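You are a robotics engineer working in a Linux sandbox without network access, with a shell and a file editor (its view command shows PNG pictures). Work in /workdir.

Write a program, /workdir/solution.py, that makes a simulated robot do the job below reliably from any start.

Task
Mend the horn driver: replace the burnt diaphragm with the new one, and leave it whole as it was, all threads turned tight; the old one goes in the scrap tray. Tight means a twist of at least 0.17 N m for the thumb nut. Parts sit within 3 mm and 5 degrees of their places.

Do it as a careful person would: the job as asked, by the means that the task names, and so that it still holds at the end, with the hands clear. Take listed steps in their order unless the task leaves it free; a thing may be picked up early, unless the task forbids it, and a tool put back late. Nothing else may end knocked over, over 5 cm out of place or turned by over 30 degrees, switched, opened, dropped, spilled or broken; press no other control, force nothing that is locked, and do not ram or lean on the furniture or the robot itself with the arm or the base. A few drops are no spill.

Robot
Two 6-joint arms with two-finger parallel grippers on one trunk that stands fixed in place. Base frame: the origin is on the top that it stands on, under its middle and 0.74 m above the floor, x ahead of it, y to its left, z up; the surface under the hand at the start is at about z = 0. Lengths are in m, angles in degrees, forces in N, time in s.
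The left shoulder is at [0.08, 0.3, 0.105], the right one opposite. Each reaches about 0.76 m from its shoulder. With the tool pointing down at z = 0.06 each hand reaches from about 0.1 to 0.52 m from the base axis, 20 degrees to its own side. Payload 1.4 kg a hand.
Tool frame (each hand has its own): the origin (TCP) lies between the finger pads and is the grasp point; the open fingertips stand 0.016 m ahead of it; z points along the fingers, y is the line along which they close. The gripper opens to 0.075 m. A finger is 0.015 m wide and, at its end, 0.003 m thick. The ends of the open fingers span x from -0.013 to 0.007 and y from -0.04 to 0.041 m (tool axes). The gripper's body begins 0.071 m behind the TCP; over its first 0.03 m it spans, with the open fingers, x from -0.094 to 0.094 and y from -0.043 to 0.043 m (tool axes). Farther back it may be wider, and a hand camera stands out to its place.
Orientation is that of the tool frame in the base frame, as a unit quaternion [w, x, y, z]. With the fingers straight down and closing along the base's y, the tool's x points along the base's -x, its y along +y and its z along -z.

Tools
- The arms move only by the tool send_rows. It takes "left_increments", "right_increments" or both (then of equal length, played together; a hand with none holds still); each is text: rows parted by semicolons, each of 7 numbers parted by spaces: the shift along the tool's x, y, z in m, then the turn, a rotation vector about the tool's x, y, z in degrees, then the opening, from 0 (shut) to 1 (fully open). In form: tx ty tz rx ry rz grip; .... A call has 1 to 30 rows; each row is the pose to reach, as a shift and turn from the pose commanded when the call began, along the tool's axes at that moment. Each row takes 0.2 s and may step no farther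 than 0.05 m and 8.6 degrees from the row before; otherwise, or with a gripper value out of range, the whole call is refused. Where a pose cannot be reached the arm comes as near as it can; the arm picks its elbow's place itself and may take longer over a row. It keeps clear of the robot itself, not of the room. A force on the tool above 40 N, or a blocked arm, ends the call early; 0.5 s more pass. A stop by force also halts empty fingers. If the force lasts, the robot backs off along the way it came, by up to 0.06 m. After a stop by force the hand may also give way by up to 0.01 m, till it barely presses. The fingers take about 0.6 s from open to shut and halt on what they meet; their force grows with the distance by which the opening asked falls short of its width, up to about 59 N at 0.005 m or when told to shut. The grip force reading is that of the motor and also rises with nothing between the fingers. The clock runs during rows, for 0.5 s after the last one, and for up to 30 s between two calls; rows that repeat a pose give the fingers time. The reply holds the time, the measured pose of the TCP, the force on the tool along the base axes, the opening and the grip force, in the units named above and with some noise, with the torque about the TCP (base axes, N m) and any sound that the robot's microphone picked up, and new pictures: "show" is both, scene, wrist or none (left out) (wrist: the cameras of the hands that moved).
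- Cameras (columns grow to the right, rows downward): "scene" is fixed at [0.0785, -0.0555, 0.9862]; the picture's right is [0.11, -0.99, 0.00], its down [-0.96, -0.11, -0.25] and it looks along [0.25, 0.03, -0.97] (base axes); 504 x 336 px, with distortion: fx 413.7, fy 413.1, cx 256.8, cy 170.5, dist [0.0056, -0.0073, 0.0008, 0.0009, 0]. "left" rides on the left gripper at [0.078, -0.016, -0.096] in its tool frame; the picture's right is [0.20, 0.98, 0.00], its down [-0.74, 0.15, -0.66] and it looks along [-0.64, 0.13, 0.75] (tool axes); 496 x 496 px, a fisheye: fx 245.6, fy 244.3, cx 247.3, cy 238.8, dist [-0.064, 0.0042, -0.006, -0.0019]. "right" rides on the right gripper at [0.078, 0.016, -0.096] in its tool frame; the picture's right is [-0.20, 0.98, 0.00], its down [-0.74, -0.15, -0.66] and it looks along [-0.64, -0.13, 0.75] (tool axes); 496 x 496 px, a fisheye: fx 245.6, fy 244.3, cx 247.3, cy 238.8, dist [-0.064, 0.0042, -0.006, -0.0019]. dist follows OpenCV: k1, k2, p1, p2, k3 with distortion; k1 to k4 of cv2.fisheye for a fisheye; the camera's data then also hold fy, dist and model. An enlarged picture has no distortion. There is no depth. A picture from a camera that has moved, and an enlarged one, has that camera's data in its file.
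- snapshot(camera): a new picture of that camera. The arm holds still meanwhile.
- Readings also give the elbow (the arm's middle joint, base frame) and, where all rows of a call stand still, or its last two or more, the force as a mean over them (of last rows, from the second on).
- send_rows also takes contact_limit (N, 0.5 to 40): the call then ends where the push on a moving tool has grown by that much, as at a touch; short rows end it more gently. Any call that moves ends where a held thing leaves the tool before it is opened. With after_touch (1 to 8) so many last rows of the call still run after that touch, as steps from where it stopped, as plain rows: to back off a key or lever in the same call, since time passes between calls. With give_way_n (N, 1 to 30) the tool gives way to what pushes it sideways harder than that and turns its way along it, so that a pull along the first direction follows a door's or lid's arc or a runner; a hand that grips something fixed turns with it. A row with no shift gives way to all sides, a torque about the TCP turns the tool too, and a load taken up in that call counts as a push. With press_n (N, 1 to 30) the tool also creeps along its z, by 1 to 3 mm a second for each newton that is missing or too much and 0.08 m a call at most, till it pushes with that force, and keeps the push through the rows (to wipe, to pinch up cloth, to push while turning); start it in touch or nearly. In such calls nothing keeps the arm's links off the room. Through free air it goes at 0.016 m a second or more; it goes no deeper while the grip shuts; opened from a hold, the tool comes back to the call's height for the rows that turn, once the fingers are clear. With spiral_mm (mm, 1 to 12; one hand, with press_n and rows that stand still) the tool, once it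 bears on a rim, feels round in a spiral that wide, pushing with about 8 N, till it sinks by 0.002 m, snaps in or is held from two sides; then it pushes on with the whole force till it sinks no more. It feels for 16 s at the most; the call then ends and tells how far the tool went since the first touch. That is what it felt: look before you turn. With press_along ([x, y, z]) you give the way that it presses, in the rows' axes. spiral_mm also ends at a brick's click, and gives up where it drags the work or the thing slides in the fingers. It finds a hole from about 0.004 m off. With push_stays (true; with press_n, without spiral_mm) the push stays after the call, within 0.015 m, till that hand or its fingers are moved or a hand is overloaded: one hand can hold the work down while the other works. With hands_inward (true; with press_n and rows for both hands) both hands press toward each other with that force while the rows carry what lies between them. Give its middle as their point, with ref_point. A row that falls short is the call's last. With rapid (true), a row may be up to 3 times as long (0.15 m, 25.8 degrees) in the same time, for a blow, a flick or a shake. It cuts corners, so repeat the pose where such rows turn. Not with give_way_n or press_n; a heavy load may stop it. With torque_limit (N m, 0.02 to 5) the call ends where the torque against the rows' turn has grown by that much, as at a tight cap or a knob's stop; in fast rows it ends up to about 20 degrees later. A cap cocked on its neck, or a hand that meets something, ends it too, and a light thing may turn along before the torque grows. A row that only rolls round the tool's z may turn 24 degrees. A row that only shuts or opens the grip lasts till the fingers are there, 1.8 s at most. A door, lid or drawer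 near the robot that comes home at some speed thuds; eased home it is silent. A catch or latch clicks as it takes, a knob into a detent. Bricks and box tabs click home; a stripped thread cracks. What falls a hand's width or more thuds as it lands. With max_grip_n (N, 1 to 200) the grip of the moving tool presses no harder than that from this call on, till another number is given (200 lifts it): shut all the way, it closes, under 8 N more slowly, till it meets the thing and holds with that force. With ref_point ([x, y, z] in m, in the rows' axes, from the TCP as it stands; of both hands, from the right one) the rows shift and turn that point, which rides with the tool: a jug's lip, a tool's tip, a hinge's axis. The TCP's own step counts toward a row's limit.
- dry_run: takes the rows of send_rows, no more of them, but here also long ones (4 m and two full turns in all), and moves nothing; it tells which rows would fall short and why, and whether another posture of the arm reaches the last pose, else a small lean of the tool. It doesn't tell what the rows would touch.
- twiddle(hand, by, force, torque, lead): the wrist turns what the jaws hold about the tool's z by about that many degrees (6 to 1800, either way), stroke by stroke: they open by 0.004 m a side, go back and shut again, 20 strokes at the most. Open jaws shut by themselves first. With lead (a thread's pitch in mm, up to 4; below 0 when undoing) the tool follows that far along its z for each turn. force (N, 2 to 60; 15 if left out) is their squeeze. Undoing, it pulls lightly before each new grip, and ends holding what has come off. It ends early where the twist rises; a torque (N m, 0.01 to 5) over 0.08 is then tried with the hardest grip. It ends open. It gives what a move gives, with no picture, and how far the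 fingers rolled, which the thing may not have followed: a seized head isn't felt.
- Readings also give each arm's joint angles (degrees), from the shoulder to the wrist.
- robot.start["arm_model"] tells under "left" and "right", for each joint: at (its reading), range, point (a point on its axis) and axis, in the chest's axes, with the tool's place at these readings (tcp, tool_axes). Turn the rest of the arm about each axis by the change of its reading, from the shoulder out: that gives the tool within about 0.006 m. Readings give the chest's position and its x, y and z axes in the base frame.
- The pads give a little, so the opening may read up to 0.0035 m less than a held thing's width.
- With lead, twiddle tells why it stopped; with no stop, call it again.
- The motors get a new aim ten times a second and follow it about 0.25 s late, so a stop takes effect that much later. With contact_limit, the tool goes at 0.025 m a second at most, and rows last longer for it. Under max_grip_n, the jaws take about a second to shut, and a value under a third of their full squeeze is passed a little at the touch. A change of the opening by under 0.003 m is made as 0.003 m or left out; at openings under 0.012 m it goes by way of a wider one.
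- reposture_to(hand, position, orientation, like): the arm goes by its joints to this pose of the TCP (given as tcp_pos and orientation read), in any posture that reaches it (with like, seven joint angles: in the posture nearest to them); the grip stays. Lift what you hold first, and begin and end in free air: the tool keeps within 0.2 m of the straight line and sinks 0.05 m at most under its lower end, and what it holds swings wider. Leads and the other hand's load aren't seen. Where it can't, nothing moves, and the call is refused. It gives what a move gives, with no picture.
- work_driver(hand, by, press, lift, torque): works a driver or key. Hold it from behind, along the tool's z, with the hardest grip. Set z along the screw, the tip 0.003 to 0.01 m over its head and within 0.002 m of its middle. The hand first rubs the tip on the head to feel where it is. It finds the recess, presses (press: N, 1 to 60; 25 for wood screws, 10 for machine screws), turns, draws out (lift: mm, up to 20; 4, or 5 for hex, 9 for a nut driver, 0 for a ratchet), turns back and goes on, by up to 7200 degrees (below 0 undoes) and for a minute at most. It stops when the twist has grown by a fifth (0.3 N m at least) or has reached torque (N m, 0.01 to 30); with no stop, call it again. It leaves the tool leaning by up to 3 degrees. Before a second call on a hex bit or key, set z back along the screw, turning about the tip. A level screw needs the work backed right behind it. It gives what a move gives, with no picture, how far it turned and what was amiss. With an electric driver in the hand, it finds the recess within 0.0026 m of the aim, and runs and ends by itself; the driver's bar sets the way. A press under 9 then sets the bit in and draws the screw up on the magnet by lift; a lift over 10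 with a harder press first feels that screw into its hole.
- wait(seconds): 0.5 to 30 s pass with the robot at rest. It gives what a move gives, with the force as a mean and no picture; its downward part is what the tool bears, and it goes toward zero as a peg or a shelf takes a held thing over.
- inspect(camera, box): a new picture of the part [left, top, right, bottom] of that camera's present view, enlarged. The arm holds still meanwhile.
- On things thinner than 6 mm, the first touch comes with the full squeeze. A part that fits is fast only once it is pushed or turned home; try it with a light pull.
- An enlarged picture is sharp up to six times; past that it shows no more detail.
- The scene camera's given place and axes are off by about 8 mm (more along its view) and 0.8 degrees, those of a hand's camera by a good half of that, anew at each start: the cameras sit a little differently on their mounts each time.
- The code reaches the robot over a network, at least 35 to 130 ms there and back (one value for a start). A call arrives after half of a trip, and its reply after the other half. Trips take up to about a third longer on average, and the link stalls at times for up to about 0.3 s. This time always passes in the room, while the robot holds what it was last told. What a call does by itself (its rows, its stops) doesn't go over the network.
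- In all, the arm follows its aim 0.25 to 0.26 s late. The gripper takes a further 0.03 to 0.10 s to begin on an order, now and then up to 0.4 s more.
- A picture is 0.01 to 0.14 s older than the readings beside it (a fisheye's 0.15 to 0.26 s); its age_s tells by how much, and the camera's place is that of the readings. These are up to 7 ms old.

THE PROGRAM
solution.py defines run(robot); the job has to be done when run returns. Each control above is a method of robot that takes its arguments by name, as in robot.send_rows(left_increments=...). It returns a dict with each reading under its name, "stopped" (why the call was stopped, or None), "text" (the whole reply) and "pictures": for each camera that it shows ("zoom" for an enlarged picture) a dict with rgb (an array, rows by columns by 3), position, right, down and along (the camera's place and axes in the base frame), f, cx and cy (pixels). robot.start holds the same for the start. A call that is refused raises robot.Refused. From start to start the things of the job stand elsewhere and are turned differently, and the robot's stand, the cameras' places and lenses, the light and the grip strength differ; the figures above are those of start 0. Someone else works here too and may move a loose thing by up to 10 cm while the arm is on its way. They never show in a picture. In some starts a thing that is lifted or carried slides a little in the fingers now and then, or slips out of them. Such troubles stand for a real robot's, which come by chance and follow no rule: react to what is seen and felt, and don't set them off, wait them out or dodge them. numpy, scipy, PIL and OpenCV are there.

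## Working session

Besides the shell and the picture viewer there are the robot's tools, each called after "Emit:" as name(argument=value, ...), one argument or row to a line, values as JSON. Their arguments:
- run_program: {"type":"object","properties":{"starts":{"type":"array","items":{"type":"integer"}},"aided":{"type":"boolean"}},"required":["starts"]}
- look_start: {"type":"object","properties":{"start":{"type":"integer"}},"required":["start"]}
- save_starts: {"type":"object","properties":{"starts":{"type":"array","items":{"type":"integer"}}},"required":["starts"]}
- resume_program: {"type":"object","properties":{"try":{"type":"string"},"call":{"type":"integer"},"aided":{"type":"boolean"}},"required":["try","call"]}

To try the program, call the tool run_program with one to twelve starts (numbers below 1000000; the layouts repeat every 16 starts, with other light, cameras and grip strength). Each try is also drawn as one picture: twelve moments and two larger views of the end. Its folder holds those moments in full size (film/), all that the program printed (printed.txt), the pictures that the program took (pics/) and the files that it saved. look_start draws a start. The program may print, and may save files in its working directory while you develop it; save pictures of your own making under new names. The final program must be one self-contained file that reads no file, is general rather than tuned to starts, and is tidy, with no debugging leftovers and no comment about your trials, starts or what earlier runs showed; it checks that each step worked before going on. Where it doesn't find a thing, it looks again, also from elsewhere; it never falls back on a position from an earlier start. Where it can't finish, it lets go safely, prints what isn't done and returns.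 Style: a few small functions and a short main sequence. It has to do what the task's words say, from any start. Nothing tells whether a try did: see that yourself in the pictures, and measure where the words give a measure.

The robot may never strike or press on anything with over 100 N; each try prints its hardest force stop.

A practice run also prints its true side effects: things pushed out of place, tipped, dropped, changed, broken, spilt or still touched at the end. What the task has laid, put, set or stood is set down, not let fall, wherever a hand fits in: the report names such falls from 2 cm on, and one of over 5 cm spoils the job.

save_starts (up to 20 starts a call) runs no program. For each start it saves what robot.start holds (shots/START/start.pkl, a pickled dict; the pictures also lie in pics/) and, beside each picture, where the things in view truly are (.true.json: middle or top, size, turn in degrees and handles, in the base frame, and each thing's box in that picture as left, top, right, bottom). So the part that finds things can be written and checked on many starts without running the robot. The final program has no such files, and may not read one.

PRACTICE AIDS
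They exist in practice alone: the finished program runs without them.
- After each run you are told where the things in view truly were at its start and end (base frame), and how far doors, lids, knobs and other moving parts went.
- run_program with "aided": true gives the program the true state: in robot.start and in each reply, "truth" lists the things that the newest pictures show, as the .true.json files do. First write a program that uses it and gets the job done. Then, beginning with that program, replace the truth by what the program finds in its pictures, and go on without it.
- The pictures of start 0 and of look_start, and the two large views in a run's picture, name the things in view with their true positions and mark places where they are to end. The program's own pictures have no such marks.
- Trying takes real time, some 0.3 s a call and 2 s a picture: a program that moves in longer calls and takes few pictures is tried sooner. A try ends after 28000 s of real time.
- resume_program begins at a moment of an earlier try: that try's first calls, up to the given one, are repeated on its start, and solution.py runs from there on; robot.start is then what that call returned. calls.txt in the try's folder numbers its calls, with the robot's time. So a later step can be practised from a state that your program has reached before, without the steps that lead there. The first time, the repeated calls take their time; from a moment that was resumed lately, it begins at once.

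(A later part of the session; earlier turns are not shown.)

```bash
cd /workdir; cat src/c_vis.py src/d_arm.py
```

```text
# ---------------------------------------------------------------- seeing

CELL = .004
PLAN = grid((50, CELL), (90, CELL)).reshape(101, 181, 2) + [.25, -.02]  # the bench that the hands work over
RED, YELLOW, DARK = 'red', 'yellow', 'dark'


def outline(part, eye, step):
    """Points and tangents along the edges of a part, as they lie for an eye."""
    points, tangents = [], []
    for x, y, r, lo, hi, edges in part:
        n = 12 * max(1, round(2 * np.pi * r / step / 12))
        a = (np.arange(n) + .5) * 2 * np.pi / n
        face = (a // (np.pi / 6) + .5) * np.pi / 6 if '12' in edges else a
        out = r * (np.cos(np.pi / 12) / np.cos(a - face) if '12' in edges else 1)
        for z, rim in ((hi, 't'), (lo, 'b')):
            if rim in edges:
                points.append(np.c_[x + out * np.cos(a), y + out * np.sin(a), np.full(n, z)])
                tangents.append(np.c_[-np.sin(face), np.cos(face), np.zeros(n)])
        away = np.hypot(eye[0] - x, eye[1] - y)
        if 's' in edges and away > 1.1 * r:
            m = max(2, int((hi - lo) / step))
            for sign in (1, -1):
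                a = np.arctan2(eye[1] - y, eye[0] - x) + sign * np.arccos(r / away)
                a = np.round(a / (np.pi / 6)) * np.pi / 6 if '12' in edges else a
                points.append([(x + r * np.cos(a), y + r * np.sin(a), z) for z in np.linspace(lo, hi, 2 * m + 1)[1::2]])
                tangents.append(np.tile(UP, (m, 1)))
    return np.vstack(points), np.vstack(tangents)


def behind_part(points, eye, part, grow):
    """Which of the points the part, grown by a margin, hides from the eye."""
    S = np.array([(x, y, r * (.966 if '12' in edges else 1), lo, hi) for x, y, r, lo, hi, edges in part])
    d = (eye - points)[:, None] + 1e-9
    o = points[:, None, :2] - S[:, :2]
    a, b = (d[..., :2] ** 2).sum(-1), (o * d[..., :2]).sum(-1)
    disc = b * b - a * ((o * o).sum(-1) - (S[:, 2] + grow) ** 2)
    root = np.sqrt(np.maximum(disc, 0))
    za, zb = ((z - points[:, 2:]) / d[..., 2] for z in (S[:, 3] - grow, S[:, 4] + grow))
    enter = np.maximum(np.maximum((-b - root) / a, np.minimum(za, zb)), 0)
    leave = np.minimum(np.minimum((-b + root) / a, np.maximum(za, zb)), 1)
    return ((disc > 0) & (leave > enter)).any(1)


def behind_fingers(points, eye, width):
    """Which of the points (tool frame) the gripper hides from the eye."""
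    hidden = np.zeros(len(points), bool)
    for corners in fingers(width) + [grid((1, .07), (1, .07), (1, .03)) + [-.05, 0, -.095]]:
        planes = ConvexHull(corners).equations
        rate = (eye - points) @ planes[:, :3].T + 1e-12
        at = (.0007 - points @ planes[:, :3].T - planes[:, 3]) / rate
        hidden |= np.where(rate < 0, at, 0).max(1).clip(0) < np.where(rate > 0, at, 1).min(1).clip(None, 1)
    return hidden


def project(lens, points):
    """Pixels of points that are given in the camera's frame."""
    x, y, z = np.moveaxis(points, -1, 0)
    if lens.get('model') == 'fisheye':
        r = np.hypot(x, y) + 1e-9
        angle = np.arctan2(r, z)
        scale = angle * np.polyval([*lens['dist'][::-1], 1], angle ** 2) / r
    else:
        scale = 1 / np.maximum(z, 1e-3)
    return np.stack([lens['cx'] + lens['f'] * x * scale, lens['cy'] + lens.get('fy', lens['f']) * y * scale], -1)


def tints(colours):
    """How red, how yellow and how dark the colours of a view are."""
    r, g, b = np.moveaxis(colours ** 2, -1, 0)
    light = r + g + b
    return {RED: (r + b - 2 * g) / light, YELLOW: (g - b) / light, DARK: -np.log(light) / 4}


def camera_pose(picture):
    axes = np.array([picture['right'], picture['down'], picture['along']]).T
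    return pose(Rotation.from_matrix(axes).as_matrix(), picture['position'])


class View:
    """A picture, with the camera's pose and what stands in the way, to which parts can be fitted."""

    def __init__(self, picture, camera, tool, width):
        self.picture, self.camera, self.tool, self.width = picture, camera, tool, width
        self.image = cv2.GaussianBlur(np.sqrt(picture['rgb'].astype(np.float32) + 4) * 16, (0, 0), .8)
        self.screens = []

    def pixels(self, T, points):
        return project(self.picture, apply(inv(self.camera) @ T, points))

    def sample(self, image, uv):
        uv = uv.astype(np.float32)
        return cv2.remap(image, uv[..., 0], uv[..., 1], cv2.INTER_LINEAR, borderMode=cv2.BORDER_REPLICATE)

    def clear(self, points):
        """Which of the points (base frame) are in plain view."""
        uv = self.pixels(np.eye(4), points)
        ok = ((uv > 3) & (uv < np.array(self.image.shape[1::-1]) - 4)).all(1)
        rays = apply(inv(self.camera), points)
        ok &= rays[:, 2] > .5 * norm(rays, axis=1)
        both = np.vstack([points, self.camera[:3, 3]])
        local = apply(inv(self.tool), both)
        ok &= ~behind_fingers(local[:-1], local[-1], self.width)
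        for part, T in self.screens:
            local = apply(inv(T), both)
            ok &= ~behind_part(local[:-1], local[-1], part, .0008)
        return ok

    def edges(self, part, T, step=.002):
        """The visible edge points of a part at a pose, with their tangents."""
        eye = (inv(T) @ self.camera)[:3, 3]
        points, tangents = outline(part, eye, step)
        ok = ~behind_part(points, eye, part, -.0003) & self.clear(apply(T, points))
        return points[ok], tangents[ok]

    def normals(self, T, points, tangents):
        uv = self.pixels(T, points)
        along = self.pixels(T, points + 1e-4 * tangents) - uv
        return uv, along[:, ::-1] * [1, -1] / (norm(along, axis=1)[:, None] + 1e-12)

    def nearest_edges(self, uv, normal, reach):
        """For each point, how far along its normal the likeliest edge lies, and how clear that is."""
        steps = np.arange(-reach - 1, reach + 2)
        line = uv[:, None] + steps[:, None] * normal[:, None]
        across = (normal[:, ::-1] * [1, -1])[:, None]
        colour = sum(self.sample(self.image, line + k * across) for k in (-1.5, 0, 1.5)) / 3
        slope = norm(colour[:, 2:] - colour[:, :-2], axis=2)
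        steps, middle = steps[2:-2], slope[:, 1:-1]
        peak = (middle >= slope[:, 2:]) & (middle > slope[:, :-2])
        pick = (peak * np.sqrt(middle) * np.exp(-2 * (steps / reach) ** 2)).argmax(1)
        row = np.arange(len(pick))
        a, b, c = (slope[row, pick + k] for k in range(3))
        weight = np.clip((b - 4) / 16, 0, 1) * peak[row, pick]
        return (weight > 0) * (steps[pick] + .5 * (a - c) / np.minimum(a - 2 * b + c, -1e-6)), weight

    def refine(self, edges_at, T, slack, reaches=(12, 9, 6, 4, 3, 3)):
        """Moves a pose till its edges lie on those of the picture; gives the share that do in their worst direction, and the pose."""
        first, stiffness = T, np.diag(4 / np.asarray(slack, float) ** 2)
        for reach in reaches:
            points, tangents = edges_at(T)
            if len(points) < 12:
                return 0., first
            uv, normal = self.normals(T, points, tangents)
            off, clarity = self.nearest_edges(uv, normal, reach)
            J = np.stack([((self.pixels(T @ twist(e), points) - uv) * normal).sum(1) for e in np.eye(6) * 1e-5], 1) / 1e-5
            x, gone = np.zeros(6), untwist(inv(first) @ T)
            for scale in (.6, .4, .25, .2):
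                weight = clarity / (1 + ((off - J @ x) / (scale * reach)) ** 2) ** 2
                x = np.linalg.solve(J.T @ (J * weight[:, None]) + stiffness, J.T @ (weight * off) - stiffness @ gone)
            T = T @ twist(x)
        met = clarity * (np.abs(off - J @ x) < 1)
        return np.linalg.eigvals(np.linalg.solve(normal.T @ normal + np.eye(2) / 10, normal.T @ (normal * met[:, None]))).real.min(), T

    def search(self, edges_at, poses, shifts, tint=None):
        """The poses, each with the shift at which its edges run most like the picture's and lie most on a tint; the best first."""
        smooth = cv2.GaussianBlur(self.image, (0, 0), 2)
        gx, gy = cv2.Sobel(smooth, -1, 1, 0) / 8, cv2.Sobel(smooth, -1, 0, 1) / 8
        xx, yy, xy = (gx * gx).sum(2), (gy * gy).sum(2), (gx * gy).sum(2)
        field = np.dstack([xx - yy, 2 * xy]) / (xx + yy + (30 if tint else 4))[..., None]
        field = np.dstack([field, 3 * cv2.dilate(tints(smooth)[tint], np.ones((11, 11))) if tint else 0 * xx])
        ranks = []
        for T in poses:
            points, tangents = edges_at(T)
            if len(points) >= 12:
                nx, ny = self.normals(T, points, tangents)[1].T
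                found = self.sample(field, self.pixels(np.eye(4), apply(T, points) + shifts[:, None]))
                score = (found * np.c_[nx * nx - ny * ny, 2 * nx * ny, np.ones_like(nx)]).sum(2).mean(1)
                ranks.append((score.max(), pose(t=shifts[score.argmax()]) @ T))
        return [T for _, T in sorted(ranks, key=lambda rank: -rank[0])] or poses

    def fit(self, part, poses, shifts, slack, step=.002, tint=None):
        """The pose of a part that is near one of the poses, after the share of its edges that are seen there."""
        likely = self.search(lambda T: self.edges(part, T, 2 * step), poses, shifts, tint)[:3]
        return best(self.refine(lambda T: self.edges(part, T, step), T, slack) for T in likely)

    def plan(self, z):
        """The tints of the bench, as seen from above and at a height, and where it is in plain view."""
        points = np.dstack([PLAN, np.full(PLAN.shape[:2], z)])
        seen = self.clear(points.reshape(-1, 3)).reshape(PLAN.shape[:2]) & (norm(PLAN - self.camera[:2, 3], axis=2) < .33)
        return tints(self.sample(self.image, self.pixels(np.eye(4), points))), seen

    def blobs(self, tint, radius, z):
        """The places that stand out most by a tint over about that radius, the best first."""
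        plan, seen = self.plan(z)
        (inside, cover), (around, weight) = ([cv2.GaussianBlur(np.float32(a), (0, 0), k * radius / CELL) for a in (plan[tint] * seen, seen)]
                                             for k in (.6, 1.5))
        score = (inside / (cover + 1e-3) - around / (weight + 1e-3)) * np.minimum(1, 2 * cover)
        peaks = (score == cv2.dilate(score, np.ones((7, 7)))) & (score > .015)
        return PLAN[peaks][np.argsort(-score[peaks])]


def finger_edges(width):
    points, tangents = [], []
    for side in (1, -1):
        corners = (FINGER + [0, width / 2, 0]) * [1, side, 1]
        for a, b, n in zip(corners, corners[1:], (10, 20, 2, 10, 14)):
            points.append(np.linspace(a, b, n + 2)[1:-1])
            tangents.append(np.tile(b - a, (n, 1)))
    return np.vstack(points), np.vstack(tangents)


# ---------------------------------------------------------------- arms

STICK = np.array([.15, .5, .35, .22, .3, .3])  # degrees by which each joint trails its aim
PLAY = np.array([.17, 0, 0, 0, .1, 0])  # degrees by which a link trails its motor, where no weight bears on it
STRAIGHTEST = 35  # an elbow that is bent less has to swing too fast
WIDEST = .075


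class Arm:
    """The kinematics of one arm, from the robot's own model of it."""

    def __init__(self, start, side):
        model, used = start['arm_model'][side], [0, 1, 3, 4, 5, 6]
        chest = np.array(start['chest position'])
        self.at = np.array(model['at'])[used]
        self.low, self.high = np.array(model['range'])[used].T
        self.low[2] = STRAIGHTEST
        self.points = np.array(model['point'])[used] + chest
        self.axes = np.array(model['axis'])[used]
        self.axes /= norm(self.axes, axis=1)[:, None]
        self.tool = pose(Rotation.from_matrix(np.array(model['tool_axes']).T).as_matrix(), model['tcp'] + chest)
        self.foot = shift(*self.points[0, :2])

    def forward(self, joints):
        """The tool's pose and the Jacobian."""
        T, points, axes = np.eye(4), [], []
        for axis, point, angle in zip(self.axes, self.points, np.radians(joints - self.at)):
            points.append(apply(T, point))
            axes.append(T[:3, :3] @ axis)
            R = rot(axis * angle)
            T = T @ pose(R, point - R @ point)
        T = T @ self.tool
        return T, np.vstack([np.cross(axes, T[:3, 3] - points).T, np.transpose(axes)])

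    def bearing(self, T):
        return heading(T[:2, 3] - self.foot[:2, 3])

    def inverse(self, T):
        """Joint angles for a pose, heedless of their ranges, and whether they give it."""
        bearing = self.bearing(T)
        roll = wrap(heading(-T[:3, 0]) - bearing)
        joints = np.array([bearing * np.sign(self.axes[0, 2]), 25, 80, 75, 90, roll * np.sign(self.axes[5, 2])])
        for _ in range(16):
            now, J = self.forward(joints)
            error = np.r_[T[:3, 3] - now[:3, 3], cv2.Rodrigues(T[:3, :3] @ now[:3, :3].T)[0].ravel()]
            if np.abs(error).max() < 2e-5:
                return joints, True
            step = np.degrees(np.linalg.solve(J.T @ J + 1e-6 * np.eye(6), J.T @ error))
            joints = joints + step * min(1, 20 / np.abs(step).max())
        return joints, False


class Hand:
    """One arm with its gripper and camera. Poses are true ones, not the readings, unless so named."""

    def __init__(self, robot, side):
        self.robot, self.side, self.arm, self.reply = robot, side, Arm(robot.start, side), robot.start
        self.lens = robot.start['pictures'][side]
        self.mount, self.mount_share = inv(self.read_pose) @ camera_pose(self.lens), .5
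        self.offsets, self.patch, self.sightings = np.zeros(6), np.eye(4), []
        self.lag, self.give = np.zeros(6), np.zeros(6)
        self.aim, self.opening, self.moving = self.joints, min(WIDEST, self.width), False
        self.home = grasp(apply(self.arm.foot, [.22, 0, .15]), 0, 4)
        self.load, self.held, self.blocked = None, np.eye(4), []

    def reading(self, name):
        return np.array(self.reply[f'{self.side}_{name}'])

    @property
    def width(self):
        return float(self.reading('grip_width'))

    @property
    def read_pose(self):
        return pose(Rotation.from_quat(np.roll(self.reading('orientation'), -1)).as_matrix(), self.reading('tcp_pos'))

    @property
    def joints(self):
        return self.arm.inverse(self.read_pose)[0] - self.give

    @property
    def pose(self):
        return self.pose_at(self.joints)

    @property
    def goal(self):
        """The pose that the tool would have if nothing held it."""
        return self.pose_at(self.aim)

    def pose_at(self, joints):
        return self.patch @ self.arm.forward(joints + self.offsets)[0]

    def joints_for(self, T):
        return self.arm.inverse(inv(self.patch) @ T)[0] - self.offsets

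    def margin(self, T):
        """How many degrees the joints have to spare at a pose."""
        joints, ok = self.arm.inverse(inv(self.patch) @ T)
        joints = joints - self.offsets
        return min(*(joints - self.arm.low), *(self.arm.high - joints)) if ok else -99.

    def learn(self, camera):
        """Takes in where the camera truly is, and refits the arm's errors."""
        joints = self.joints
        self.sightings = [s for s in self.sightings if np.abs(s[0] - joints).max() > 4][-11:] + [(joints, camera)]

        def misfit(x):
            errors = [untwist(self.mount @ inv(C) @ pose(t=x[6:]) @ self.arm.forward(q + x[:6])[0]) for q, C in self.sightings]
            return np.r_[(np.array(errors) / ([.0015] * 3 + [.004] * 3)).ravel(), x[:6] / 2, x[6:] / [.03, .03, .005]]

        self.offsets = least_squares(misfit, np.r_[self.offsets, 0, 0, 0], x_scale=[1] * 6 + [.005] * 3, max_nfev=4).x[:6]
        self.patch = camera @ inv(self.mount) @ inv(self.arm.forward(joints + self.offsets)[0])

    def look(self, points=None, pad=12):
        """A picture of the hand's camera: whole, or enlarged round some points."""
        if self.moving:
            self.reply, self.moving = self.robot.wait(seconds=.5), False
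        tool = self.pose
        if points is None:
            picture = self.robot.snapshot(camera=self.side)['pictures'][self.side]
        else:
            uv = project(self.lens, apply(inv(tool @ self.mount), points))
            size = min(np.ptp(uv, axis=0).max() + 2 * pad, 330)
            corner = np.clip((uv.min(0) + uv.max(0) - size) / 2, 20, 475 - size)
            picture = self.robot.inspect(camera=self.side, box=[int(v) for v in (*corner, *(corner + size))])['pictures']['zoom']
        return View(picture, tool @ self.mount, tool, self.width)

    def calibrate(self):
        """Finds how the camera sits on its mount from where it sees the open fingers; keeps the clearest find."""
        edges = finger_edges(self.width)
        view = self.look(apply(self.pose, edges[0]), pad=20)
        shifts = grid((9, .001), (9, .001), (5, .003)) @ view.camera[:3, :3].T
        T = view.search(lambda T: edges, [view.tool], shifts)[0]
        share, T = view.refine(lambda T: edges, T, [.02] * 3 + [.001] * 3)
        if share > self.mount_share:
            self.mount, self.mount_share = inv(T) @ view.camera, share

    def row(self, joints, opening):
        """The row that takes the tool from its present command to these joint angles."""
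        step = untwist(inv(self.arm.forward(self.aim + self.lag + self.give)[0]) @ self.arm.forward(joints)[0])
        return ' '.join(f'{v:.5f}' for v in (*step[:3], *np.degrees(step[3:]), opening / WIDEST))

    def play(self, way, opening=None, free=True, **options):
        """Sends the arm along joint angles, aiming ahead by as much as each joint sticks; tells why it stopped early.

        Where a free tool ends off its aim, the next call makes that good; a held one is left to yield.
        """
        opening, aim, lag, give, rows = opening or self.opening, self.aim, self.lag, self.give, []
        for joints in np.clip(way, self.arm.low + .9, self.arm.high - .9):
            lead = 4 * (joints - aim) * (np.abs(joints - aim) > .06)
            aim, lag, give = joints, np.clip(lag + lead, -STICK, STICK), np.clip(give + lead, -PLAY, PLAY)
            rows.append(self.row(aim + lag + give, opening))
        try:
            self.reply = self.robot.send_rows(**{self.side + '_increments': '; '.join(rows)}, **options)
        except self.robot.Refused as refusal:
            raise Mishap(f'a move was refused: {refusal}') from None
        self.opening, self.aim, self.lag, self.give, self.moving = opening, aim, lag, give, True
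        if self.reply['stopped']:
            self.aim, self.lag = self.joints, np.zeros(6)
        elif free:
            self.aim, self.lag = self.joints, np.clip(self.lag + self.aim - self.joints, -STICK, STICK)
        return self.reply['stopped']

    def follow(self, way, **options):
        for first in range(0, len(way), 30):
            if self.play(way[first:first + 30], **options):
                raise Mishap(f'the {self.side} hand was stopped: {self.reply["stopped"]}')

    def grip(self, opening, force=200):
        self.follow([self.aim], opening=opening, free=False, max_grip_n=force)

    def travel(self, T):
        """Goes to a pose by turning all joints evenly, which keeps them within their ranges, and without dipping."""
        end = np.clip(self.joints_for(T), self.arm.low + 1, self.arm.high - 1)
        poses = [self.pose_at(joints) for joints in np.linspace(self.aim, end, 11)]
        steps = 10 * np.array([untwist(inv(A) @ B) for A, B in zip(poses, poses[1:])])
        n = int(max(*np.abs(end - self.aim) / 5, *norm(steps[:, :3], axis=1) / .02, *norm(steps[:, 3:], axis=1) / .11)) + 1
        poses = [self.pose_at(joints) for joints in np.linspace(self.aim, end, n + 1)]
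        heights = np.linspace(poses[0][2, 3], poses[-1][2, 3], n + 1)
        self.follow([self.joints_for(raised(P, max(0, z - P[2, 3]))) for P, z in zip(poses, heights)][1:])

    def step(self, T, pace=.008, **options):
        """Goes to a pose in a straight line."""
        here = self.goal
        way = untwist(inv(here) @ T)
        n = int(max(norm(way[:3]) / pace, np.degrees(norm(way[3:])) / 5)) + 1
        self.follow([self.joints_for(here @ twist(way * (k + 1) / n)) for k in range(n)], **options)

    def error(self, T):
        """How far the tool is from a pose; height counts half, and a turn as it shows 0.04 m away."""
        here = self.pose
        return max(apart(here, T), abs(here[2, 3] - T[2, 3]) / 2, .04 * norm(untwist(inv(here) @ T)[3:]))

    def settle(self, T, tolerance=.0012):
        """Goes to a pose, and corrects the command till the tool has got there."""
        for _ in range(5):
            if self.error(T) < tolerance:
                return
            self.step(T)
        if self.error(T) > .004:
            self.blocked.append(T)
            raise Mishap(f'the {self.side} hand does not get where it should')

    def lower(self, T):
        """Goes straight down toward a pose till something bears the tool; tells how far above the pose that is."""
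        stalls, height = 0, self.pose[2, 3] - T[2, 3]
        while stalls < 2 and height > -.025:
            self.step(raised(T, height - .005 - .003 * stalls), pace=.003, free=False)
            before, height = height, self.pose[2, 3] - T[2, 3]
            stalls = stalls + 1 if before - height < .001 else 0
        return height

    def wiggle(self, T, radius):
        """Goes once round a pose on a level circle."""
        self.follow([self.joints_for(shift(*radius * np.array([np.cos(a), np.sin(a)])) @ T) for a in np.arange(13) * np.pi / 5], free=False)
```

```bash
cd /workdir; cat src/e_bench.py src/f_move.py
```

```text
# ---------------------------------------------------------------- the bench

ON_DRIVER, ON_BENCH, IN_HAND, LOST = 'on the driver', 'on the bench', 'in the hand', 'lost'
LOOKOUTS = {'left': [(.28, .06), (.16, .13), (.31, .21), (.16, .02)], 'right': [(.28, -.10), (.17, -.14), (.34, -.25), (.37, -.10)]}


class Thing:
    """A loose part: how it looks, how it is gripped, where it belongs and where it is.

    It is gripped at a height where it has a width. On the way to its seat, which is a pose on the driver, it
    meets its guides at the height entry and comes to rest at the height rest. It looks different at each of its
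    turns, and may lie on the bench at any of its tilts.
    """

    def __init__(self, name, part, tint, width=0., height=0., seat=None, entry=0., rest=0., turns=(0,), tilts=(0,), squeeze=200):
        self.name, self.part, self.tint, self.width, self.height = name, part, tint, width, height
        self.seat, self.entry, self.rest, self.turns, self.tilts, self.squeeze = seat, entry, rest, turns, tilts, squeeze
        self.radius = max(np.hypot(x, y) + r for x, y, r, *_ in part)
        self.top = max(solid[4] for solid in part)
        self.opening = min(WIDEST, width + .018)
        self.where, self.pose = LOST, None

    def middle(self, T):
        return apply(T, [0, 0, self.height])

    def stances(self, T):
        """For each of its tilts, the poses that the thing may have with its middle where it is at a pose."""
        middle = shift(*self.middle(T)) @ spin(heading(T[:, 0]))
        return [[middle @ spin(turn) @ tip(lean) @ spin(15 * (lean > 45)) @ shift(z=-self.height)
                 for turn in (range(0, 360, 10 if lean > 45 else 20) if lean % 180 else self.turns)] for lean in self.tilts]


class Bench:
    """What is known of the driver and the things round it, and the looking that keeps it up to date."""

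    def __init__(self, robot):
        self.robot, self.hands = robot, [Hand(robot, side) for side in LOOKOUTS]
        self.nuts = [Thing(f'thumb nut {k + 1}', NUT, YELLOW, .024, .012, shift(*xy, EAR), STUD_TIP - EAR, THREAD,
                           range(-15, 15, 5), (0, 58, 90, 180)) for k, xy in enumerate(STUDS)]
        self.cover = Thing('back cover', COVER, DARK, .052, .027, shift(z=PLATE), STUD_TIP - PLATE, turns=range(-56, 60, 8))
        self.old, self.new = (Thing(f'{age} diaphragm', DIAPHRAGM, RED, .058, .009, shift(z=PLATE), .007, tilts=(0, 20), squeeze=18)
                              for age in ('burnt', 'new'))
        self.tray = Thing('scrap tray', TRAY, YELLOW)
        self.things = [*self.nuts, self.cover, self.old, self.new, self.tray]
        for thing in (*self.nuts, self.cover, self.old):
            thing.where, thing.pose = ON_DRIVER, thing.seat
        self.driver, self.found = np.eye(4), False
        self.bare, self.mat_hue, self.reserved = np.zeros(PLAN.shape[:2], bool), {}, []

    def standing(self, *left_out):
        return [t for t in self.things if t.where in (ON_DRIVER, ON_BENCH) and t not in left_out]

    def solids(self, *left_out):
        """All that stands on the bench or the driver, as parts with poses."""
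        return [(MAGNET, self.driver), (CAMERA_POST, np.eye(4))] + [(t.part, t.pose) for t in self.standing(*left_out)]

    def assembly(self):
        """The driver with all that is on it, as one part."""
        parts = [moved(ROUND_NUT if t in self.nuts else t.part, *(inv(self.driver) @ t.pose)[:3, 3])
                 for t in self.things if t.where == ON_DRIVER]
        return sum(parts, MAGNET)

    def screens(self, hand, *left_out):
        """What may stand between a hand's camera and the thing looked at."""
        load = [(hand.load.part, hand.pose @ hand.held)] if hand.load and hand.load not in left_out else []
        return self.solids(*left_out) + load

    def fit_driver(self, hand, guess):
        """The driver's pose in an enlarged picture, and the camera's; None if it is not near the guess.

        Its rims lie close enough to be mistaken for one another, so a poor fit is begun again from other tilts.
        """
        part, fits = self.assembly(), []
        view = hand.look(hull(part, guess), 14)
        view.screens = self.screens(hand, *(t for t in self.things if t.where == ON_DRIVER))[1:]
        for T in [guess] + [guess @ tip(3, toward) for toward in range(0, 360, 60)]:
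            fits.append(view.fit(part, [T], grid((4, .0015), (4, .0015), (2, .002)), [.02] * 3 + [.1] * 3))
            if fits[-1][0] > .62:
                break
        share, T = best(fits)
        return (T, view.camera) if share > .38 and tilt(T) < 12 else None

    def search_driver(self, hand):
        """The driver's pose wherever it is in a hand's view, and the camera's."""
        view, part = hand.look(), self.assembly()
        guesses = [shift(*xy, BOARD) for xy in view.blobs(DARK, .05, BOARD + .06)[:3]] + [self.driver] * self.found
        view.screens = [(hand.load.part, hand.pose @ hand.held)] if hand.load else []
        fits = []
        for T in guesses:
            T = view.search(lambda T: view.edges([s for s in part if s[:2] == (0, 0)], T, .005), [T], grid((20, .003), (20, .003), (3, .006)))[0]
            turns = [upright(T, T[2, 3]) @ spin(heading(self.driver[:, 0]) - heading(T[:, 0]) + a) for a in range(-60, 60, 10)]
            fits.append(view.fit(part, turns, grid((3, .003), (3, .003), (2, .004)), [.02] * 3 + [.1] * 3))
        share, T = best(fits + [(0., None)])
        fit = share > .3 and self.fit_driver(hand, T)
        if not fit:
            raise Mishap('the driver is not in view')
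        return fit

    def put_driver(self, T):
        for thing in self.things:
            if thing.where == ON_DRIVER:
                thing.pose = T @ inv(self.driver) @ thing.pose
        self.driver, self.found = T, True

    def sight(self, hand):
        """Finds where the hand truly is from its view of the driver, or where the driver has gone."""
        T, camera = (hand.sightings and self.fit_driver(hand, self.driver)) or self.search_driver(hand)
        if not self.found:
            hand.learn(upright(T, BOARD) @ inv(T) @ camera)
            hand.sightings = []
            self.put_driver(upright(inv(hand.patch) @ upright(T, BOARD), BOARD))
        elif hand.sightings and (apart(T, self.driver) > .01 or abs(heading((inv(self.driver) @ T)[:, 0])) > 4):
            self.put_driver(upright(T, BOARD))
        hand.learn(self.driver @ inv(T) @ camera)

    def fit(self, hand, thing, guess, wide=False):
        """A thing's pose in an enlarged picture; None if it is not near the guess or, in a wide search, round about."""
        view = hand.look(hull(thing.part, guess), 48 if wide else 18)
        view.screens = self.screens(hand, thing)
        groups = [[guess @ spin(turn) for turn in thing.turns]]
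        if wide and thing is hand.load:
            groups = [[view.tool @ tip(lean) @ inv(view.tool) @ T for T in groups[0]] for lean in (0, -15, 15)]
        elif wide:
            groups = thing.stances(guess)
        shifts = scatter(3000, .02, .02, .009) if wide else scatter(1000, .008, .008, .006)
        slack = [.01] * 3 + [.1, .1, .1 if len(thing.turns) > 1 else .001]
        share, T = best(view.fit(thing.part, poses, shifts, slack, min(.002, thing.radius / 15), thing.tint) for poses in groups)
        seen = view.clear(hull(thing.part, T)).mean()
        if wide and thing is not hand.load:
            return T if share > .55 and share * seen > .33 and not self.is_twin(view, thing, thing.middle(T)) else None
        return T if share > .45 and seen > .3 else None

    def is_twin(self, view, thing, point):
        """Whether what a view shows at a point is another thing that looks the same."""
        eye = view.camera[:3, 3]
        return any(norm(np.cross(t.middle(t.pose) - eye, point - eye)) / norm(point - eye) < thing.radius + .004
                   for t in self.standing(thing) if t.part is thing.part)

    def locate(self, hand, thing):
        """Takes a close look at a thing that is not in the hand."""
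        if apart(thing.pose, self.driver) < .075:
            self.sight(hand)
        T = self.fit(hand, thing, thing.pose)
        T = self.fit(hand, thing, thing.pose, wide=True) if T is None else T
        if T is None:
            thing.where = LOST
            raise Mishap(f'the {thing.name} is not where it was')
        self.note(thing, T)

    def note(self, thing, T):
        """Takes in a thing's pose; one that is on its guides is taken to be true to them."""
        seat = self.driver @ thing.seat
        rise = T[2, 3] - seat[2, 3]
        if apart(T, seat) < .003 and tilt(T) < 8 and -.004 < rise < thing.entry - .001:
            turn = wrap(heading(T[:, 0]) - heading(seat[:, 0]))
            thing.where, thing.pose = ON_DRIVER, raised(seat, max(0, rise)) @ spin(120 * round(turn / 120) * (thing is self.cover))
        else:
            thing.where, thing.pose = ON_BENCH, upright(T, T[2, 3]) if tilt(T) < 6 else T

    def feel(self, hand):
        """Makes sure that the hand still holds its load, and finds how."""
        thing = hand.load
        if hand.width < thing.width - .004:
            raise Mishap(f'the {thing.name} has slipped out of the fingers')
        T = self.fit(hand, thing, hand.pose @ hand.held)
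        T = self.fit(hand, thing, hand.pose @ hand.held, wide=True) if T is None else T
        if T is None:
            raise Mishap(f'the {thing.name} does not sit in the fingers as it should')
        hand.held = inv(hand.pose) @ T

    def overview(self, hand):
        """A whole picture, from which the map of the bare mat is brought up to date."""
        view = hand.look()
        view.screens = self.screens(hand)
        plan, seen = view.plan(BOARD)
        hue = np.dstack([plan[RED], plan[YELLOW]])
        near = seen & (norm(PLAN - self.driver[:2, 3], axis=2) < .13)
        if hand.side not in self.mat_hue and near.sum() > 100:
            self.mat_hue[hand.side] = np.median(hue[near], axis=0)
        if hand.side in self.mat_hue:
            self.bare[seen] = norm(hue[seen] - self.mat_hue[hand.side], axis=1) < .06
        return view

    def spot_tray(self, view):
        """The tray's pose, from the yellow patch of its size; None unless it is all in view."""
        view.screens = [screen for screen in view.screens if screen[0] is not self.tray.part]
        plan, seen = view.plan(BOARD + self.tray.top / 2)
        for level in (.2, .18, .22, .16, .24):
            for border in cv2.findContours(np.uint8((plan[YELLOW] > level) & seen), cv2.RETR_EXTERNAL, cv2.CHAIN_APPROX_NONE)[0]:
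                centre, size, angle = cv2.minAreaRect(np.float32(PLAN[border[:, 0, 1], border[:, 0, 0]]))
                spare = np.sort(size)[::-1] - TRAY_SIZE
                if (spare > -.012).all() and (spare < .025).all() and cv2.contourArea(border) * CELL ** 2 > .8 * np.prod(size):
                    return shift(*centre, BOARD) @ spin(angle + 90 * (size[1] > size[0]))
        return None

    def spot(self, hand, thing, view):
        """Searches a whole view for a thing, on the bench and on the driver, and tells whether it is there."""
        if thing is self.tray:
            T = self.spot_tray(view)
            if T is not None:
                thing.where, thing.pose = ON_BENCH, T
            return T is not None
        view.screens = self.screens(hand, thing)
        for level, within in ((BOARD, 1), (BOARD + PLATE + .004, .075), (BOARD + EAR + .006, .075)):
            guesses = [shift(*xy, level) for xy in view.blobs(thing.tint, min(thing.radius, .05), level + thing.height)]
            for guess in [T for T in guesses if not self.is_twin(view, thing, thing.middle(T))][:4]:
                T = self.fit(hand, thing, guess, wide=True) if apart(guess, self.driver) < within else None
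                if T is not None:
                    self.note(thing, T)
                    return True
        return False


# ---------------------------------------------------------------- moving about

LEANS = (0, 4, 8, 12, 16, 20, 24, -8, -16, -24)
TURNS = (0, 25, -25, 50, -50, 75, -75, 100, -100)
STEEPEST = 36  # the most that the tool can lean with its fingers at the mat


def aloft(bench, hand, T):
    """The pose over T from which the hand and its load clear everything, leaning outward if the arm needs that."""
    ceiling = max(hull(part, P)[:, 2].max() for part, P in bench.solids() if part is not CAMERA_POST) + .012
    bulk = np.vstack([gripper(hand.opening)] + ([hull(hand.load.part, hand.held)] if hand.load else []))
    options = []
    for lean in range(0, 36, 3):
        P = pose(t=T[:3, 3]) @ tip(-lean, hand.arm.bearing(T)) @ pose(T[:3, :3])
        P = raised(P, max(0, ceiling - apply(P, bulk)[:, 2].min()))
        options.append((hand.margin(P), P))
        if options[-1][0] > 2:
            break
    return best(options)[1]


def cross(bench, hand, T):
    """Rises, and goes over everything to the pose over T."""
    up = aloft(bench, hand, hand.pose)
    if hand.error(up) > .003:
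        hand.step(up, pace=.012)
    hand.travel(aloft(bench, hand, T))


def go(bench, hand, T):
    """Brings a hand over a pose, once the other is out of the way."""
    for other in bench.hands:
        if other is not hand and apart(other.pose, other.home) > .04:
            cross(bench, other, other.home)
    cross(bench, hand, T)


def tour(bench, near=None):
    """Takes the hands from one lookout to the next, the nearest to a pose first, and gives the view from each."""
    stops = [(hand, shift(x, y, .15)) for hand in bench.hands for x, y in LOOKOUTS[hand.side]]
    for hand, stop in stops if near is None else sorted(stops, key=lambda s: apart(s[1], near)):
        go(bench, hand, grasp(stop[:3, 3], hand.arm.bearing(stop), 8))
        if hand.load is None and hand.opening < WIDEST - .003:
            hand.grip(WIDEST)
        if hand.mount_share < .87 and hand.load is None:
            hand.calibrate()
        if not hand.sightings:
            try:
                bench.sight(hand)
            except Mishap:
                continue
        yield hand, bench.overview(hand)


def find(bench, thing):
    if not any(bench.spot(hand, thing, view) for hand, view in tour(bench, thing.pose)):
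        raise Mishap(f'the {thing.name} is nowhere to be seen')


def allowed(bench, hand, T, opening):
    """Whether a hand may go to a pose: it was not blocked there before, and the robot does not keep it off its own body."""
    if any(apart(T, P) < .02 and norm(untwist(inv(P) @ T)[3:]) < .3 for P in hand.blocked):
        return False
    if min(apart(T, P) for P in (np.eye(4), *(h.arm.foot for h in bench.hands))) > .22:
        return True
    paths = {h: [h.aim, h.joints_for(raised(T, -.01))] if h is hand else [h.joints_for(h.home)] * 2 for h in bench.hands}
    reply = bench.robot.dry_run(**{h.side + '_increments': '; '.join(h.row(joints, opening) for joints in paths[h]) for h in paths})
    return 'no clear posture' not in reply.get(f'{hand.side} hand would fall short', '')


def ease(bench, hand, thing, place, grip):
    """How well a hand can hold a thing at a place and lift it from there: 1 with room to spare, below 0 not at all."""
    T = place @ grip
    margin = min(hand.margin(T), hand.margin(raised(T, thing.entry + .012)))
    if margin < 0:
        return margin
    points, body = apply(T, gripper(thing.opening + .004)), apply(T, BODY)
    others = bench.solids(thing, *[bench.old] * (thing is bench.new))
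    room = min(*(distance(points, *solid) for solid in others), points[:, 2].min() - hull(thing.part, place)[:, 2].min())
    body_room = min(*(distance(body, *solid) for solid in others), body[:, 2].min() - BOARD, (FAR_SIDE - body @ [1, 0, -.7]).min())
    merit = min(1, margin / 4, 1 + room / .004, body_room / .015)
    return merit if merit < 0 or allowed(bench, hand, T, thing.opening) else -1


def ways(bench, hand, thing, place, grip):
    """The poses at a place that differ by a turn about the thing's axis, each with its merit."""
    level = heading(-(place @ grip)[:, 0]) - hand.arm.bearing(place)
    for turn in TURNS:
        P = place @ spin(turn - level)
        yield ease(bench, hand, thing, P, grip) - abs(turn) / 1000, P


def best_way(bench, hand, thing, place, grip):
    """The best of these poses, with its merit."""
    options = []
    for merit, P in ways(bench, hand, thing, place, grip):
        options.append((merit, P))
        if merit > .89:
            break
    return best(options)


def stud_view(hand, grip):
    """How much of the studs the camera sees past the cover, when that hovers over them in a grip."""
    studs = np.array([(x, y, -depth) for x, y in STUDS for depth in np.arange(.005, .035, .004)])
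    return np.mean(~behind_part(studs, (grip @ hand.mount)[:3, 3], COVER, .002))


def plain_grips(bench, hand, thing, goal):
    """Grips from above, each after its merit at the thing's place and at the goal."""
    for lean in LEANS:
        plain, merits = grasp([0, 0, thing.height], 0, lean), []
        there = 1 if goal is None else best_way(bench, hand, thing, goal, plain)[0]
        for merit, P in ways(bench, hand, thing, thing.pose, plain):
            grip = inv(thing.pose) @ P @ plain
            if thing is bench.cover and goal is not None:
                there = min(ease(bench, hand, thing, goal, grip), .3 + 2.5 * stud_view(hand, grip))
            merits.append(min(merit, there))
            yield merits[-1], grip
        if max(merits) > .97:
            break


def righting_grips(bench, hand, thing):
    """Grips across a thing that has fallen over, each after its merit."""
    middle, axis = apply(thing.pose, [0, 0, thing.height + .001]) + .001 * UP, thing.pose[:3, 2]
    for yaw in heading(axis) + np.arange(0, 360, 30):
        for lean in range(-STEEPEST, STEEPEST + 1, 6):
            grip = inv(thing.pose) @ grasp(middle, yaw, lean)
            if abs(grip[2, 1]) < .2:
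                yield ease(bench, hand, thing, thing.pose, grip), grip


def grips(bench, thing, goal=None):
    """For each hand that can take a thing and put it at a goal: a score, the hand, and the grip (the tool in the thing's frame)."""
    fallen, found = tilt(thing.pose) > 45, []
    for hand in bench.hands:
        options = righting_grips(bench, hand, thing) if fallen else plain_grips(bench, hand, thing, goal)
        strain = (max(apart(T, hand.arm.foot) for T in (thing.pose, goal) if T is not None) / .55) ** 4
        options = [(merit + tilt(grip) / (12 if fallen else 250) - strain, hand, grip) for merit, grip in options if merit > .15]
        found += [best(options)] if options else []
    return found


def touchdown(thing, grip):
    """The pose in which a thing meets the mat: as nearly upright as the tool can lean, so that it rocks onto its foot."""
    x, y, z = grip[2, :3]
    lean = np.clip(np.arctan2(x, -z), *np.radians([-STEEPEST, STEEPEST]))
    up = grip[:3, :3] @ [np.sin(lean), np.clip(y, -.12, .12), -np.cos(lean)]
    T = tip(-np.degrees(np.arccos(min(1, up[2] / norm(up)))), heading(up))
    return raised(T, -hull(thing.part, T)[:, 2].min())


def parking(bench, hand, thing, grip):
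    """The best pose on the bare mat for a hand to set a thing down clear of all else, after its score; None if there is none."""
    tipped = touchdown(thing, grip)
    room = cv2.distanceTransform(np.uint8(np.pad(bench.bare, 1)), cv2.DIST_L2, 5)[1:-1, 1:-1] * CELL
    taken = [(t.pose, t.radius) for t in bench.standing(thing, bench.tray)] + [(bench.driver, .08)]
    for T, radius in taken + [(T, radius) for T, radius, owner in bench.reserved if owner is not thing]:
        room = np.minimum(room, norm(PLAN - T[:2, 3], axis=2) - radius)
    room -= thing.radius
    out, away = (norm(PLAN - T[:2, 3], axis=2) for T in (hand.arm.foot, bench.driver))
    cost = 8 * (out - .26) ** 2 + np.abs(away - .19) / 2 - 2 * np.minimum(room, .04)
    options, merit = [(-np.inf, None)], 0
    while (room > .004).any() and len(options) < 12 and merit < .89:
        xy, price = PLAN[room > .004][cost[room > .004].argmin()], cost[room > .004].min()
        merit, place = best_way(bench, hand, thing, shift(*xy, BOARD), tipped @ grip)
        options.append((merit - price, place @ tipped) if merit > .15 else options[0])
        room[norm(PLAN - xy, axis=2) < .02] = 0
    return best(options)
```

```bash
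cd /workdir; cat src/g_job.py
```

```text
# ---------------------------------------------------------------- handling

def reach(bench, thing, goal):
    """Brings open fingers round a thing; gives the hand and the grip."""
    for _ in range(4):
        if thing.where == LOST:
            find(bench, thing)
        (hand, grip), before = choose_grip(bench, thing, goal), thing.pose
        go(bench, hand, raised(before @ grip, .04))
        hand.grip(thing.opening)
        hand.step(raised(before @ grip, thing.top - thing.height + .016), pace=.012)
        bench.locate(hand, thing)
        if apart(before, thing.pose) < .012 and norm(before[:3, 2] - thing.pose[:3, 2]) < .09:
            break
    else:
        raise Mishap(f'the {thing.name} does not stay put')
    if thing is not bench.cover:
        thing.pose = thing.pose @ spin(heading((inv(thing.pose) @ before)[:, 0]))
    T = thing.pose @ grip
    hand.settle(raised(T, thing.top - thing.height + .010), .002)
    hand.settle(T)
    return hand, grip


def comes_loose(hand, most):
    """Pulls upward with at most about that force, and tells whether what the fingers hold follows."""
    start = hand.pose
    for height in np.arange(.006, .025, .003):
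        hand.step(raised(start, height), free=False)
        if hand.pose[2, 3] - start[2, 3] > .003:
            return True
        if hand.reading('wrist_force')[2] < -most:
            break
    hand.step(start, free=False)
    return False


def pinch(hand, thing):
    """Shuts the fingers on a loose thing and eases it up."""
    hand.grip(thing.width - .006, thing.squeeze)
    if not -.004 < hand.width - thing.width < .003:
        raise Mishap(f'the fingers did not meet the {thing.name}')
    if not comes_loose(hand, 20):
        raise Mishap(f'the {thing.name} does not come loose')


def release(bench, hand):
    """Lets go of a load that something bears, and draws the fingers up off it."""
    thing, T = hand.load, hand.pose
    hand.step(T, free=False)
    hand.grip(min(thing.opening, thing.width + .012), thing.squeeze)
    hand.load = None
    bench.note(thing, T @ hand.held)
    hand.step(raised(T, thing.top - thing.height + .016))


def let_down(bench, hand):
    """Sets a load down where it is, on whatever lies under it."""
    hand.lower(raised(hand.pose, BOARD - hull(hand.load.part, hand.pose @ hand.held)[:, 2].min()))
    release(bench, hand)


def set_down(bench, hand, place):
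    """Sets a load down at a place that the hand is over, and checks that it stands there."""
    thing = hand.load
    hand.step(raised(place @ inv(hand.held), .03), pace=.012)
    bench.feel(hand)
    T = place @ inv(hand.held)
    hand.settle(raised(T, .009), .002)
    if hand.lower(T) > .006:
        bench.reserved.append((place, thing.radius, None))
        raise Mishap(f'something is in the way of the {thing.name}')
    release(bench, hand)
    bench.locate(hand, thing)


def park(bench, hand):
    """Sets a load down on the bare mat."""
    for _ in range(3):
        place = parking(bench, hand, hand.load, inv(hand.held))[1]
        if place is None:
            break
        go(bench, hand, place @ inv(hand.held))
        bench.overview(hand)
        if bench.bare[norm(PLAN - place[:2, 3], axis=2) < hand.load.radius].mean() > .95:
            return set_down(bench, hand, place)
    raise Mishap(f'there is no room for the {hand.load.name}')


def grip_to_park(bench, thing):
    """A hand and a grip with which a thing can be taken and parked, and the place for it."""
    options = [(score, hand, grip, *parking(bench, hand, thing, grip)) for score, hand, grip in grips(bench, thing)]
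    options = [(score + bonus, hand, grip, place) for score, hand, grip, bonus, place in options if place is not None]
    if not options:
        raise Mishap(f'no hand can take the {thing.name}')
    return best(options)[1:]


def choose_grip(bench, thing, goal):
    """A hand and a grip with which a thing can be put at the pose goal(), or else be parked."""
    options = grips(bench, thing, goal()) if goal else []
    return best(options)[1:] if options else grip_to_park(bench, thing)[:2]


def take(bench, thing, goal=None):
    """Takes a thing up so that it can be put at the pose goal(), or else parked; gives the hand that holds it."""
    for hand in bench.hands:
        if hand.load is thing:
            return hand
    hand, grip = reach(bench, thing, goal)
    origin = thing.where
    if thing in bench.nuts and origin == ON_DRIVER:
        run_off(bench, hand, thing, grip)
    else:
        pinch(hand, thing)
    hand.load, hand.held, thing.where = thing, inv(grip), IN_HAND
    hand.step(raised(hand.pose, thing.entry + .005), pace=.005)
    bench.feel(hand)
    if origin == ON_BENCH and norm((grip @ hand.held)[:3, 3]) > .007:
        let_down(bench, hand)
        raise Mishap(f'the {thing.name} has slid in the fingers')
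    return hand


def bring(bench, thing, goal):
    """Brings a thing over the pose goal(), by way of the mat if no grip serves at both ends; gives the hand and that pose."""
    for _ in range(5):
        hand = take(bench, thing, goal)
        if thing is bench.cover:
            merit, place = ease(bench, hand, thing, goal(), inv(hand.held)), goal()
        else:
            merit, place = best_way(bench, hand, thing, goal(), inv(hand.held))
        if merit > 0 and tilt(hand.held) > 150:
            go(bench, hand, raised(place @ inv(hand.held), thing.entry + .01))
            return hand, place
        park(bench, hand)
    raise Mishap(f'the {thing.name} cannot be brought to its place')


def work_in(hand, T):
    """Lowers a load onto its guides, with a widening wiggle where it catches; tells whether it came to rest on them."""
    height, home = hand.lower(T), hand.load.rest + .0025
    for radius in (.002, .003, .004, .005):
        if height < home or apart(hand.pose, T) > .0055:
            break
        hand.wiggle(raised(T, height - .0025), radius)
        if hand.pose[2, 3] - T[2, 3] < height - .0012:
            height = hand.lower(T)
    return height < home and apart(hand.pose, T) < .004


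def insert(bench, thing):
    """Brings a thing to its seat and lowers it onto its guides till it rests; gives the hand, which still holds it."""
    hand, place = bring(bench, thing, lambda: bench.driver @ thing.seat)
    place = inv(bench.driver) @ place
    for x, y, turn in ((0, 0, 0), (0, 0, 0), (1, 1, 1), (-1, -1, -1), (1, -1, -1), (-1, 1, 1)):
        for _ in range(4):
            bench.sight(hand)
            bench.feel(hand)
            T = shift(.001 * x, .001 * y) @ bench.driver @ place @ spin(turn) @ inv(hand.held)
            hover = raised(T, thing.entry + .004)
            off = hand.error(hover)
            if apart(hand.pose, hover) > .004:
                hand.step(raised(hover, .006))
            hand.settle(hover, .0008)
            if off < .0025:
                break
        if work_in(hand, T):
            return hand
        hand.step(raised(hover, .002), pace=.004)
    raise Mishap(f'the {thing.name} does not go onto its seat')


# ---------------------------------------------------------------- threads

TIGHT = .36  # N m over the wrist's own drag: twice what is asked, since the reading is coarse


class Wrench:
    """A hand at a nut on its stud, which it turns stroke by stroke about the stud's axis."""

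    def __init__(self, bench, hand, nut, grip):
        self.hand, self.nut, self.grip, self.seat = hand, nut, grip, bench.driver @ nut.seat
        self.ahead = hand.arm.bearing(self.seat) - heading(-(self.seat @ grip)[:, 0])
        self.low, self.high = (sign * next((a for a in range(90, 20, -5) if self.can(sign * a)), 20) for sign in (-1, 1))

    def tool(self, turn, rise):
        return raised(self.seat, rise) @ spin(self.ahead + turn) @ self.grip

    def can(self, turn):
        return min(self.hand.margin(self.tool(turn, rise)) for rise in (0, self.nut.entry + .004)) > 2

    @property
    def turn(self):
        return wrap(heading((inv(self.tool(0, 0) @ inv(self.grip)) @ self.hand.goal @ inv(self.grip))[:, 0]))

    @property
    def rise(self):
        return (self.hand.pose @ inv(self.grip))[2, 3] - self.seat[2, 3]

    @property
    def twist(self):
        return self.hand.reading('wrist_torque')[2]

    def way(self, turn, rise, pace):
        """A row for the fingers to open or shut, then rows of at most pace degrees to a turn at a height."""
        turns = np.linspace(self.turn, turn, int(abs(turn - self.turn) / pace) + 2)[1:]
        return [self.hand.aim] + [self.hand.joints_for(self.tool(at, rise)) for at in turns]

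    def swing(self, turn, rise):
        """Takes open fingers round the nut for a new stroke."""
        self.hand.follow(self.way(turn, rise, 20), opening=self.nut.width + .012, rapid=True)
        self.hand.settle(self.tool(turn, rise), .002)

    def stroke(self, turn, rise, **options):
        """Grips the nut and turns it; tells whether the twist ended that early."""
        way = self.way(turn, rise, 20 if options.get('rapid') else 6.5)
        stopped = self.hand.play(way, self.nut.width - .006, free=False, **options)
        if stopped and 'torque' not in stopped:
            raise Mishap(f'the {self.hand.side} hand was stopped: {stopped}')
        if self.hand.width < self.nut.width - .004:
            raise Mishap(f'the {self.nut.name} is not between the fingers')
        return bool(stopped)

    def wind_up(self, drag):
        """Turns on in small steps after the twist has risen; tells whether the nut is then tight."""
        start = self.turn
        while self.turn > max(self.low - 8, start - 45):
            self.hand.step(self.seat @ spin(-3) @ inv(self.seat) @ self.hand.goal, free=False)
            if self.twist > drag + TIGHT:
                return True
        return False


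def run_off(bench, hand, nut, grip):
    """Turns a nut off its thread and keeps hold of it. Near the end it is pulled lightly, so that it does not catch again."""
    wrench = Wrench(bench, hand, nut, grip)
    rise, near_end = min(THREAD, nut.pose[2, 3] - wrench.seat[2, 3]), THREAD - PITCH
    hand.grip(nut.width - .006)
    while not (rise > near_end and comes_loose(hand, 7)):
        if rise > THREAD + 4 * PITCH:
            raise Mishap(f'the {nut.name} does not come off its thread')
        wrench.swing(wrench.low, min(rise, near_end))
        rise += PITCH * (wrench.high - wrench.low) / 360
        nut.pose = raised(wrench.seat, min(rise, THREAD))
        if rise > near_end:
            wrench.stroke(wrench.high, wrench.rise + .008, torque_limit=.15)
        else:
            wrench.stroke(wrench.high, rise, rapid=True)


def run_on(bench, hand, nut, grip):
    """Turns a nut that is on its stud down the whole thread till it is tight, and draws the fingers up off it."""
    wrench = Wrench(bench, hand, nut, grip)
    rise, tight, drags = nut.pose[2, 3] - wrench.seat[2, 3], False, [.1]
    while not tight and rise > -3 * PITCH:
        wrench.swing(wrench.high, max(rise, 0))
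        rise -= PITCH * (wrench.high - wrench.low) / 360
        stopped = wrench.stroke(wrench.low, max(rise, 0) - .002, torque_limit=.15)
        if stopped or wrench.twist > np.median(drags) + .15:
            tight = wrench.wind_up(np.median(drags)) and rise < PITCH / 2
        else:
            drags.append(wrench.twist)
    hand.grip(nut.width + .012)
    wrench.swing(0, .002)
    hand.step(wrench.tool(0, .022))
    nut.pose = wrench.seat
    return tight


# ---------------------------------------------------------------- the job

def survey(bench, _):
    for hand in bench.hands:
        hand.travel(hand.home)
    for hand, view in tour(bench):
        for thing in (bench.new, bench.tray):
            if thing.where == LOST:
                bench.spot(hand, thing, view)
    if not all(hand.sightings for hand in bench.hands):
        raise Mishap('the driver is nowhere to be seen')
    for thing in (bench.new, bench.tray):
        if thing.where == LOST:
            find(bench, thing)
    bench.reserved = [(grip_to_park(bench, bench.cover)[2], bench.cover.radius, bench.cover)]


def take_off(bench, thing):
    if thing.where == LOST:
        find(bench, thing)
    if thing.where != ON_BENCH or apart(thing.pose, bench.driver) < .1:
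        park(bench, take(bench, thing))


def scrap(bench, thing):
    def goal():
        return raised(bench.tray.pose, TRAY_FLOOR)

    def in_tray():
        return thing.where == ON_BENCH and apart(thing.pose, bench.tray.pose) < .03

    if thing.where in (LOST, ON_BENCH):
        find(bench, thing)
        find(bench, bench.tray)
    if not in_tray():
        take(bench, thing, goal)
        find(bench, bench.tray)
        set_down(bench, *bring(bench, thing, goal))
        find(bench, bench.tray)
    if not in_tray():
        raise Mishap(f'the {thing.name} is not in the tray')


def check_seated(bench, hand, thing):
    bench.locate(hand, thing)
    if thing.where != ON_DRIVER or thing.pose[2, 3] - (bench.driver @ thing.seat)[2, 3] > .002:
        raise Mishap(f'the {thing.name} is not down on its seat')
    thing.pose = bench.driver @ thing.seat


def put_on(bench, thing):
    hand = insert(bench, thing)
    release(bench, hand)
    check_seated(bench, hand, thing)


def screw_on(bench, nut):
    hand = insert(bench, nut)
    grip = inv(hand.held)
    hand.load, nut.where, nut.pose = None, ON_DRIVER, raised(bench.driver @ nut.seat, THREAD)
    tight = run_on(bench, hand, nut, grip)
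    check_seated(bench, hand, nut)
    if not tight:
        raise Mishap(f'the {nut.name} does not get tight')


def recover(bench):
    """Frees the hands after a mishap; one that still has its load keeps it."""
    for hand in bench.hands:
        hand.reply, hand.moving = bench.robot.wait(seconds=1), False
        hand.play([hand.joints], free=False)
        if hand.load and hand.width < hand.load.width - .004:
            hand.load.where, hand.load.pose, hand.load = LOST, hand.pose @ hand.held, None
        elif hand.load is None and hand.opening < hand.width - .001:
            hand.play([hand.aim], min(WIDEST, hand.width + .012), free=False)


def attempt(bench, step, thing):
    for left in range(7, -1, -1):
        try:
            return step(bench, thing)
        except Mishap as mishap:
            print(f'{mishap}; {"trying again" if left else "giving up"}')
            recover(bench)
            if not left:
                raise


def withdraw(bench):
    """Sets down whatever is still held, and takes the hands clear."""
    for hand in bench.hands:
        for put_down in (park, let_down):
            with suppress(Mishap):
                if hand.load:
                    put_down(bench, hand)
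        with suppress(Mishap):
            cross(bench, hand, hand.home)


def run(robot):
    bench = Bench(robot)
    steps = [('find the driver, the new diaphragm and the tray', survey, None)]
    steps += [(f'take off the {thing.name}', take_off, thing) for thing in (*bench.nuts, bench.cover)]
    steps += [('scrap the burnt diaphragm', scrap, bench.old)]
    steps += [(f'put on the {thing.name}', put_on, thing) for thing in (bench.new, bench.cover)]
    steps += [(f'tighten the {nut.name}', screw_on, nut) for nut in bench.nuts]
    steps += [('see that the burnt diaphragm is still in the tray', scrap, bench.old)]
    with suppress(Mishap):
        while steps:
            attempt(bench, *steps[0][1:])
            steps.pop(0)
    withdraw(bench)
    print('Not done: ' + '; '.join(step[0] for step in steps) if steps else 'The driver is mended.')
```

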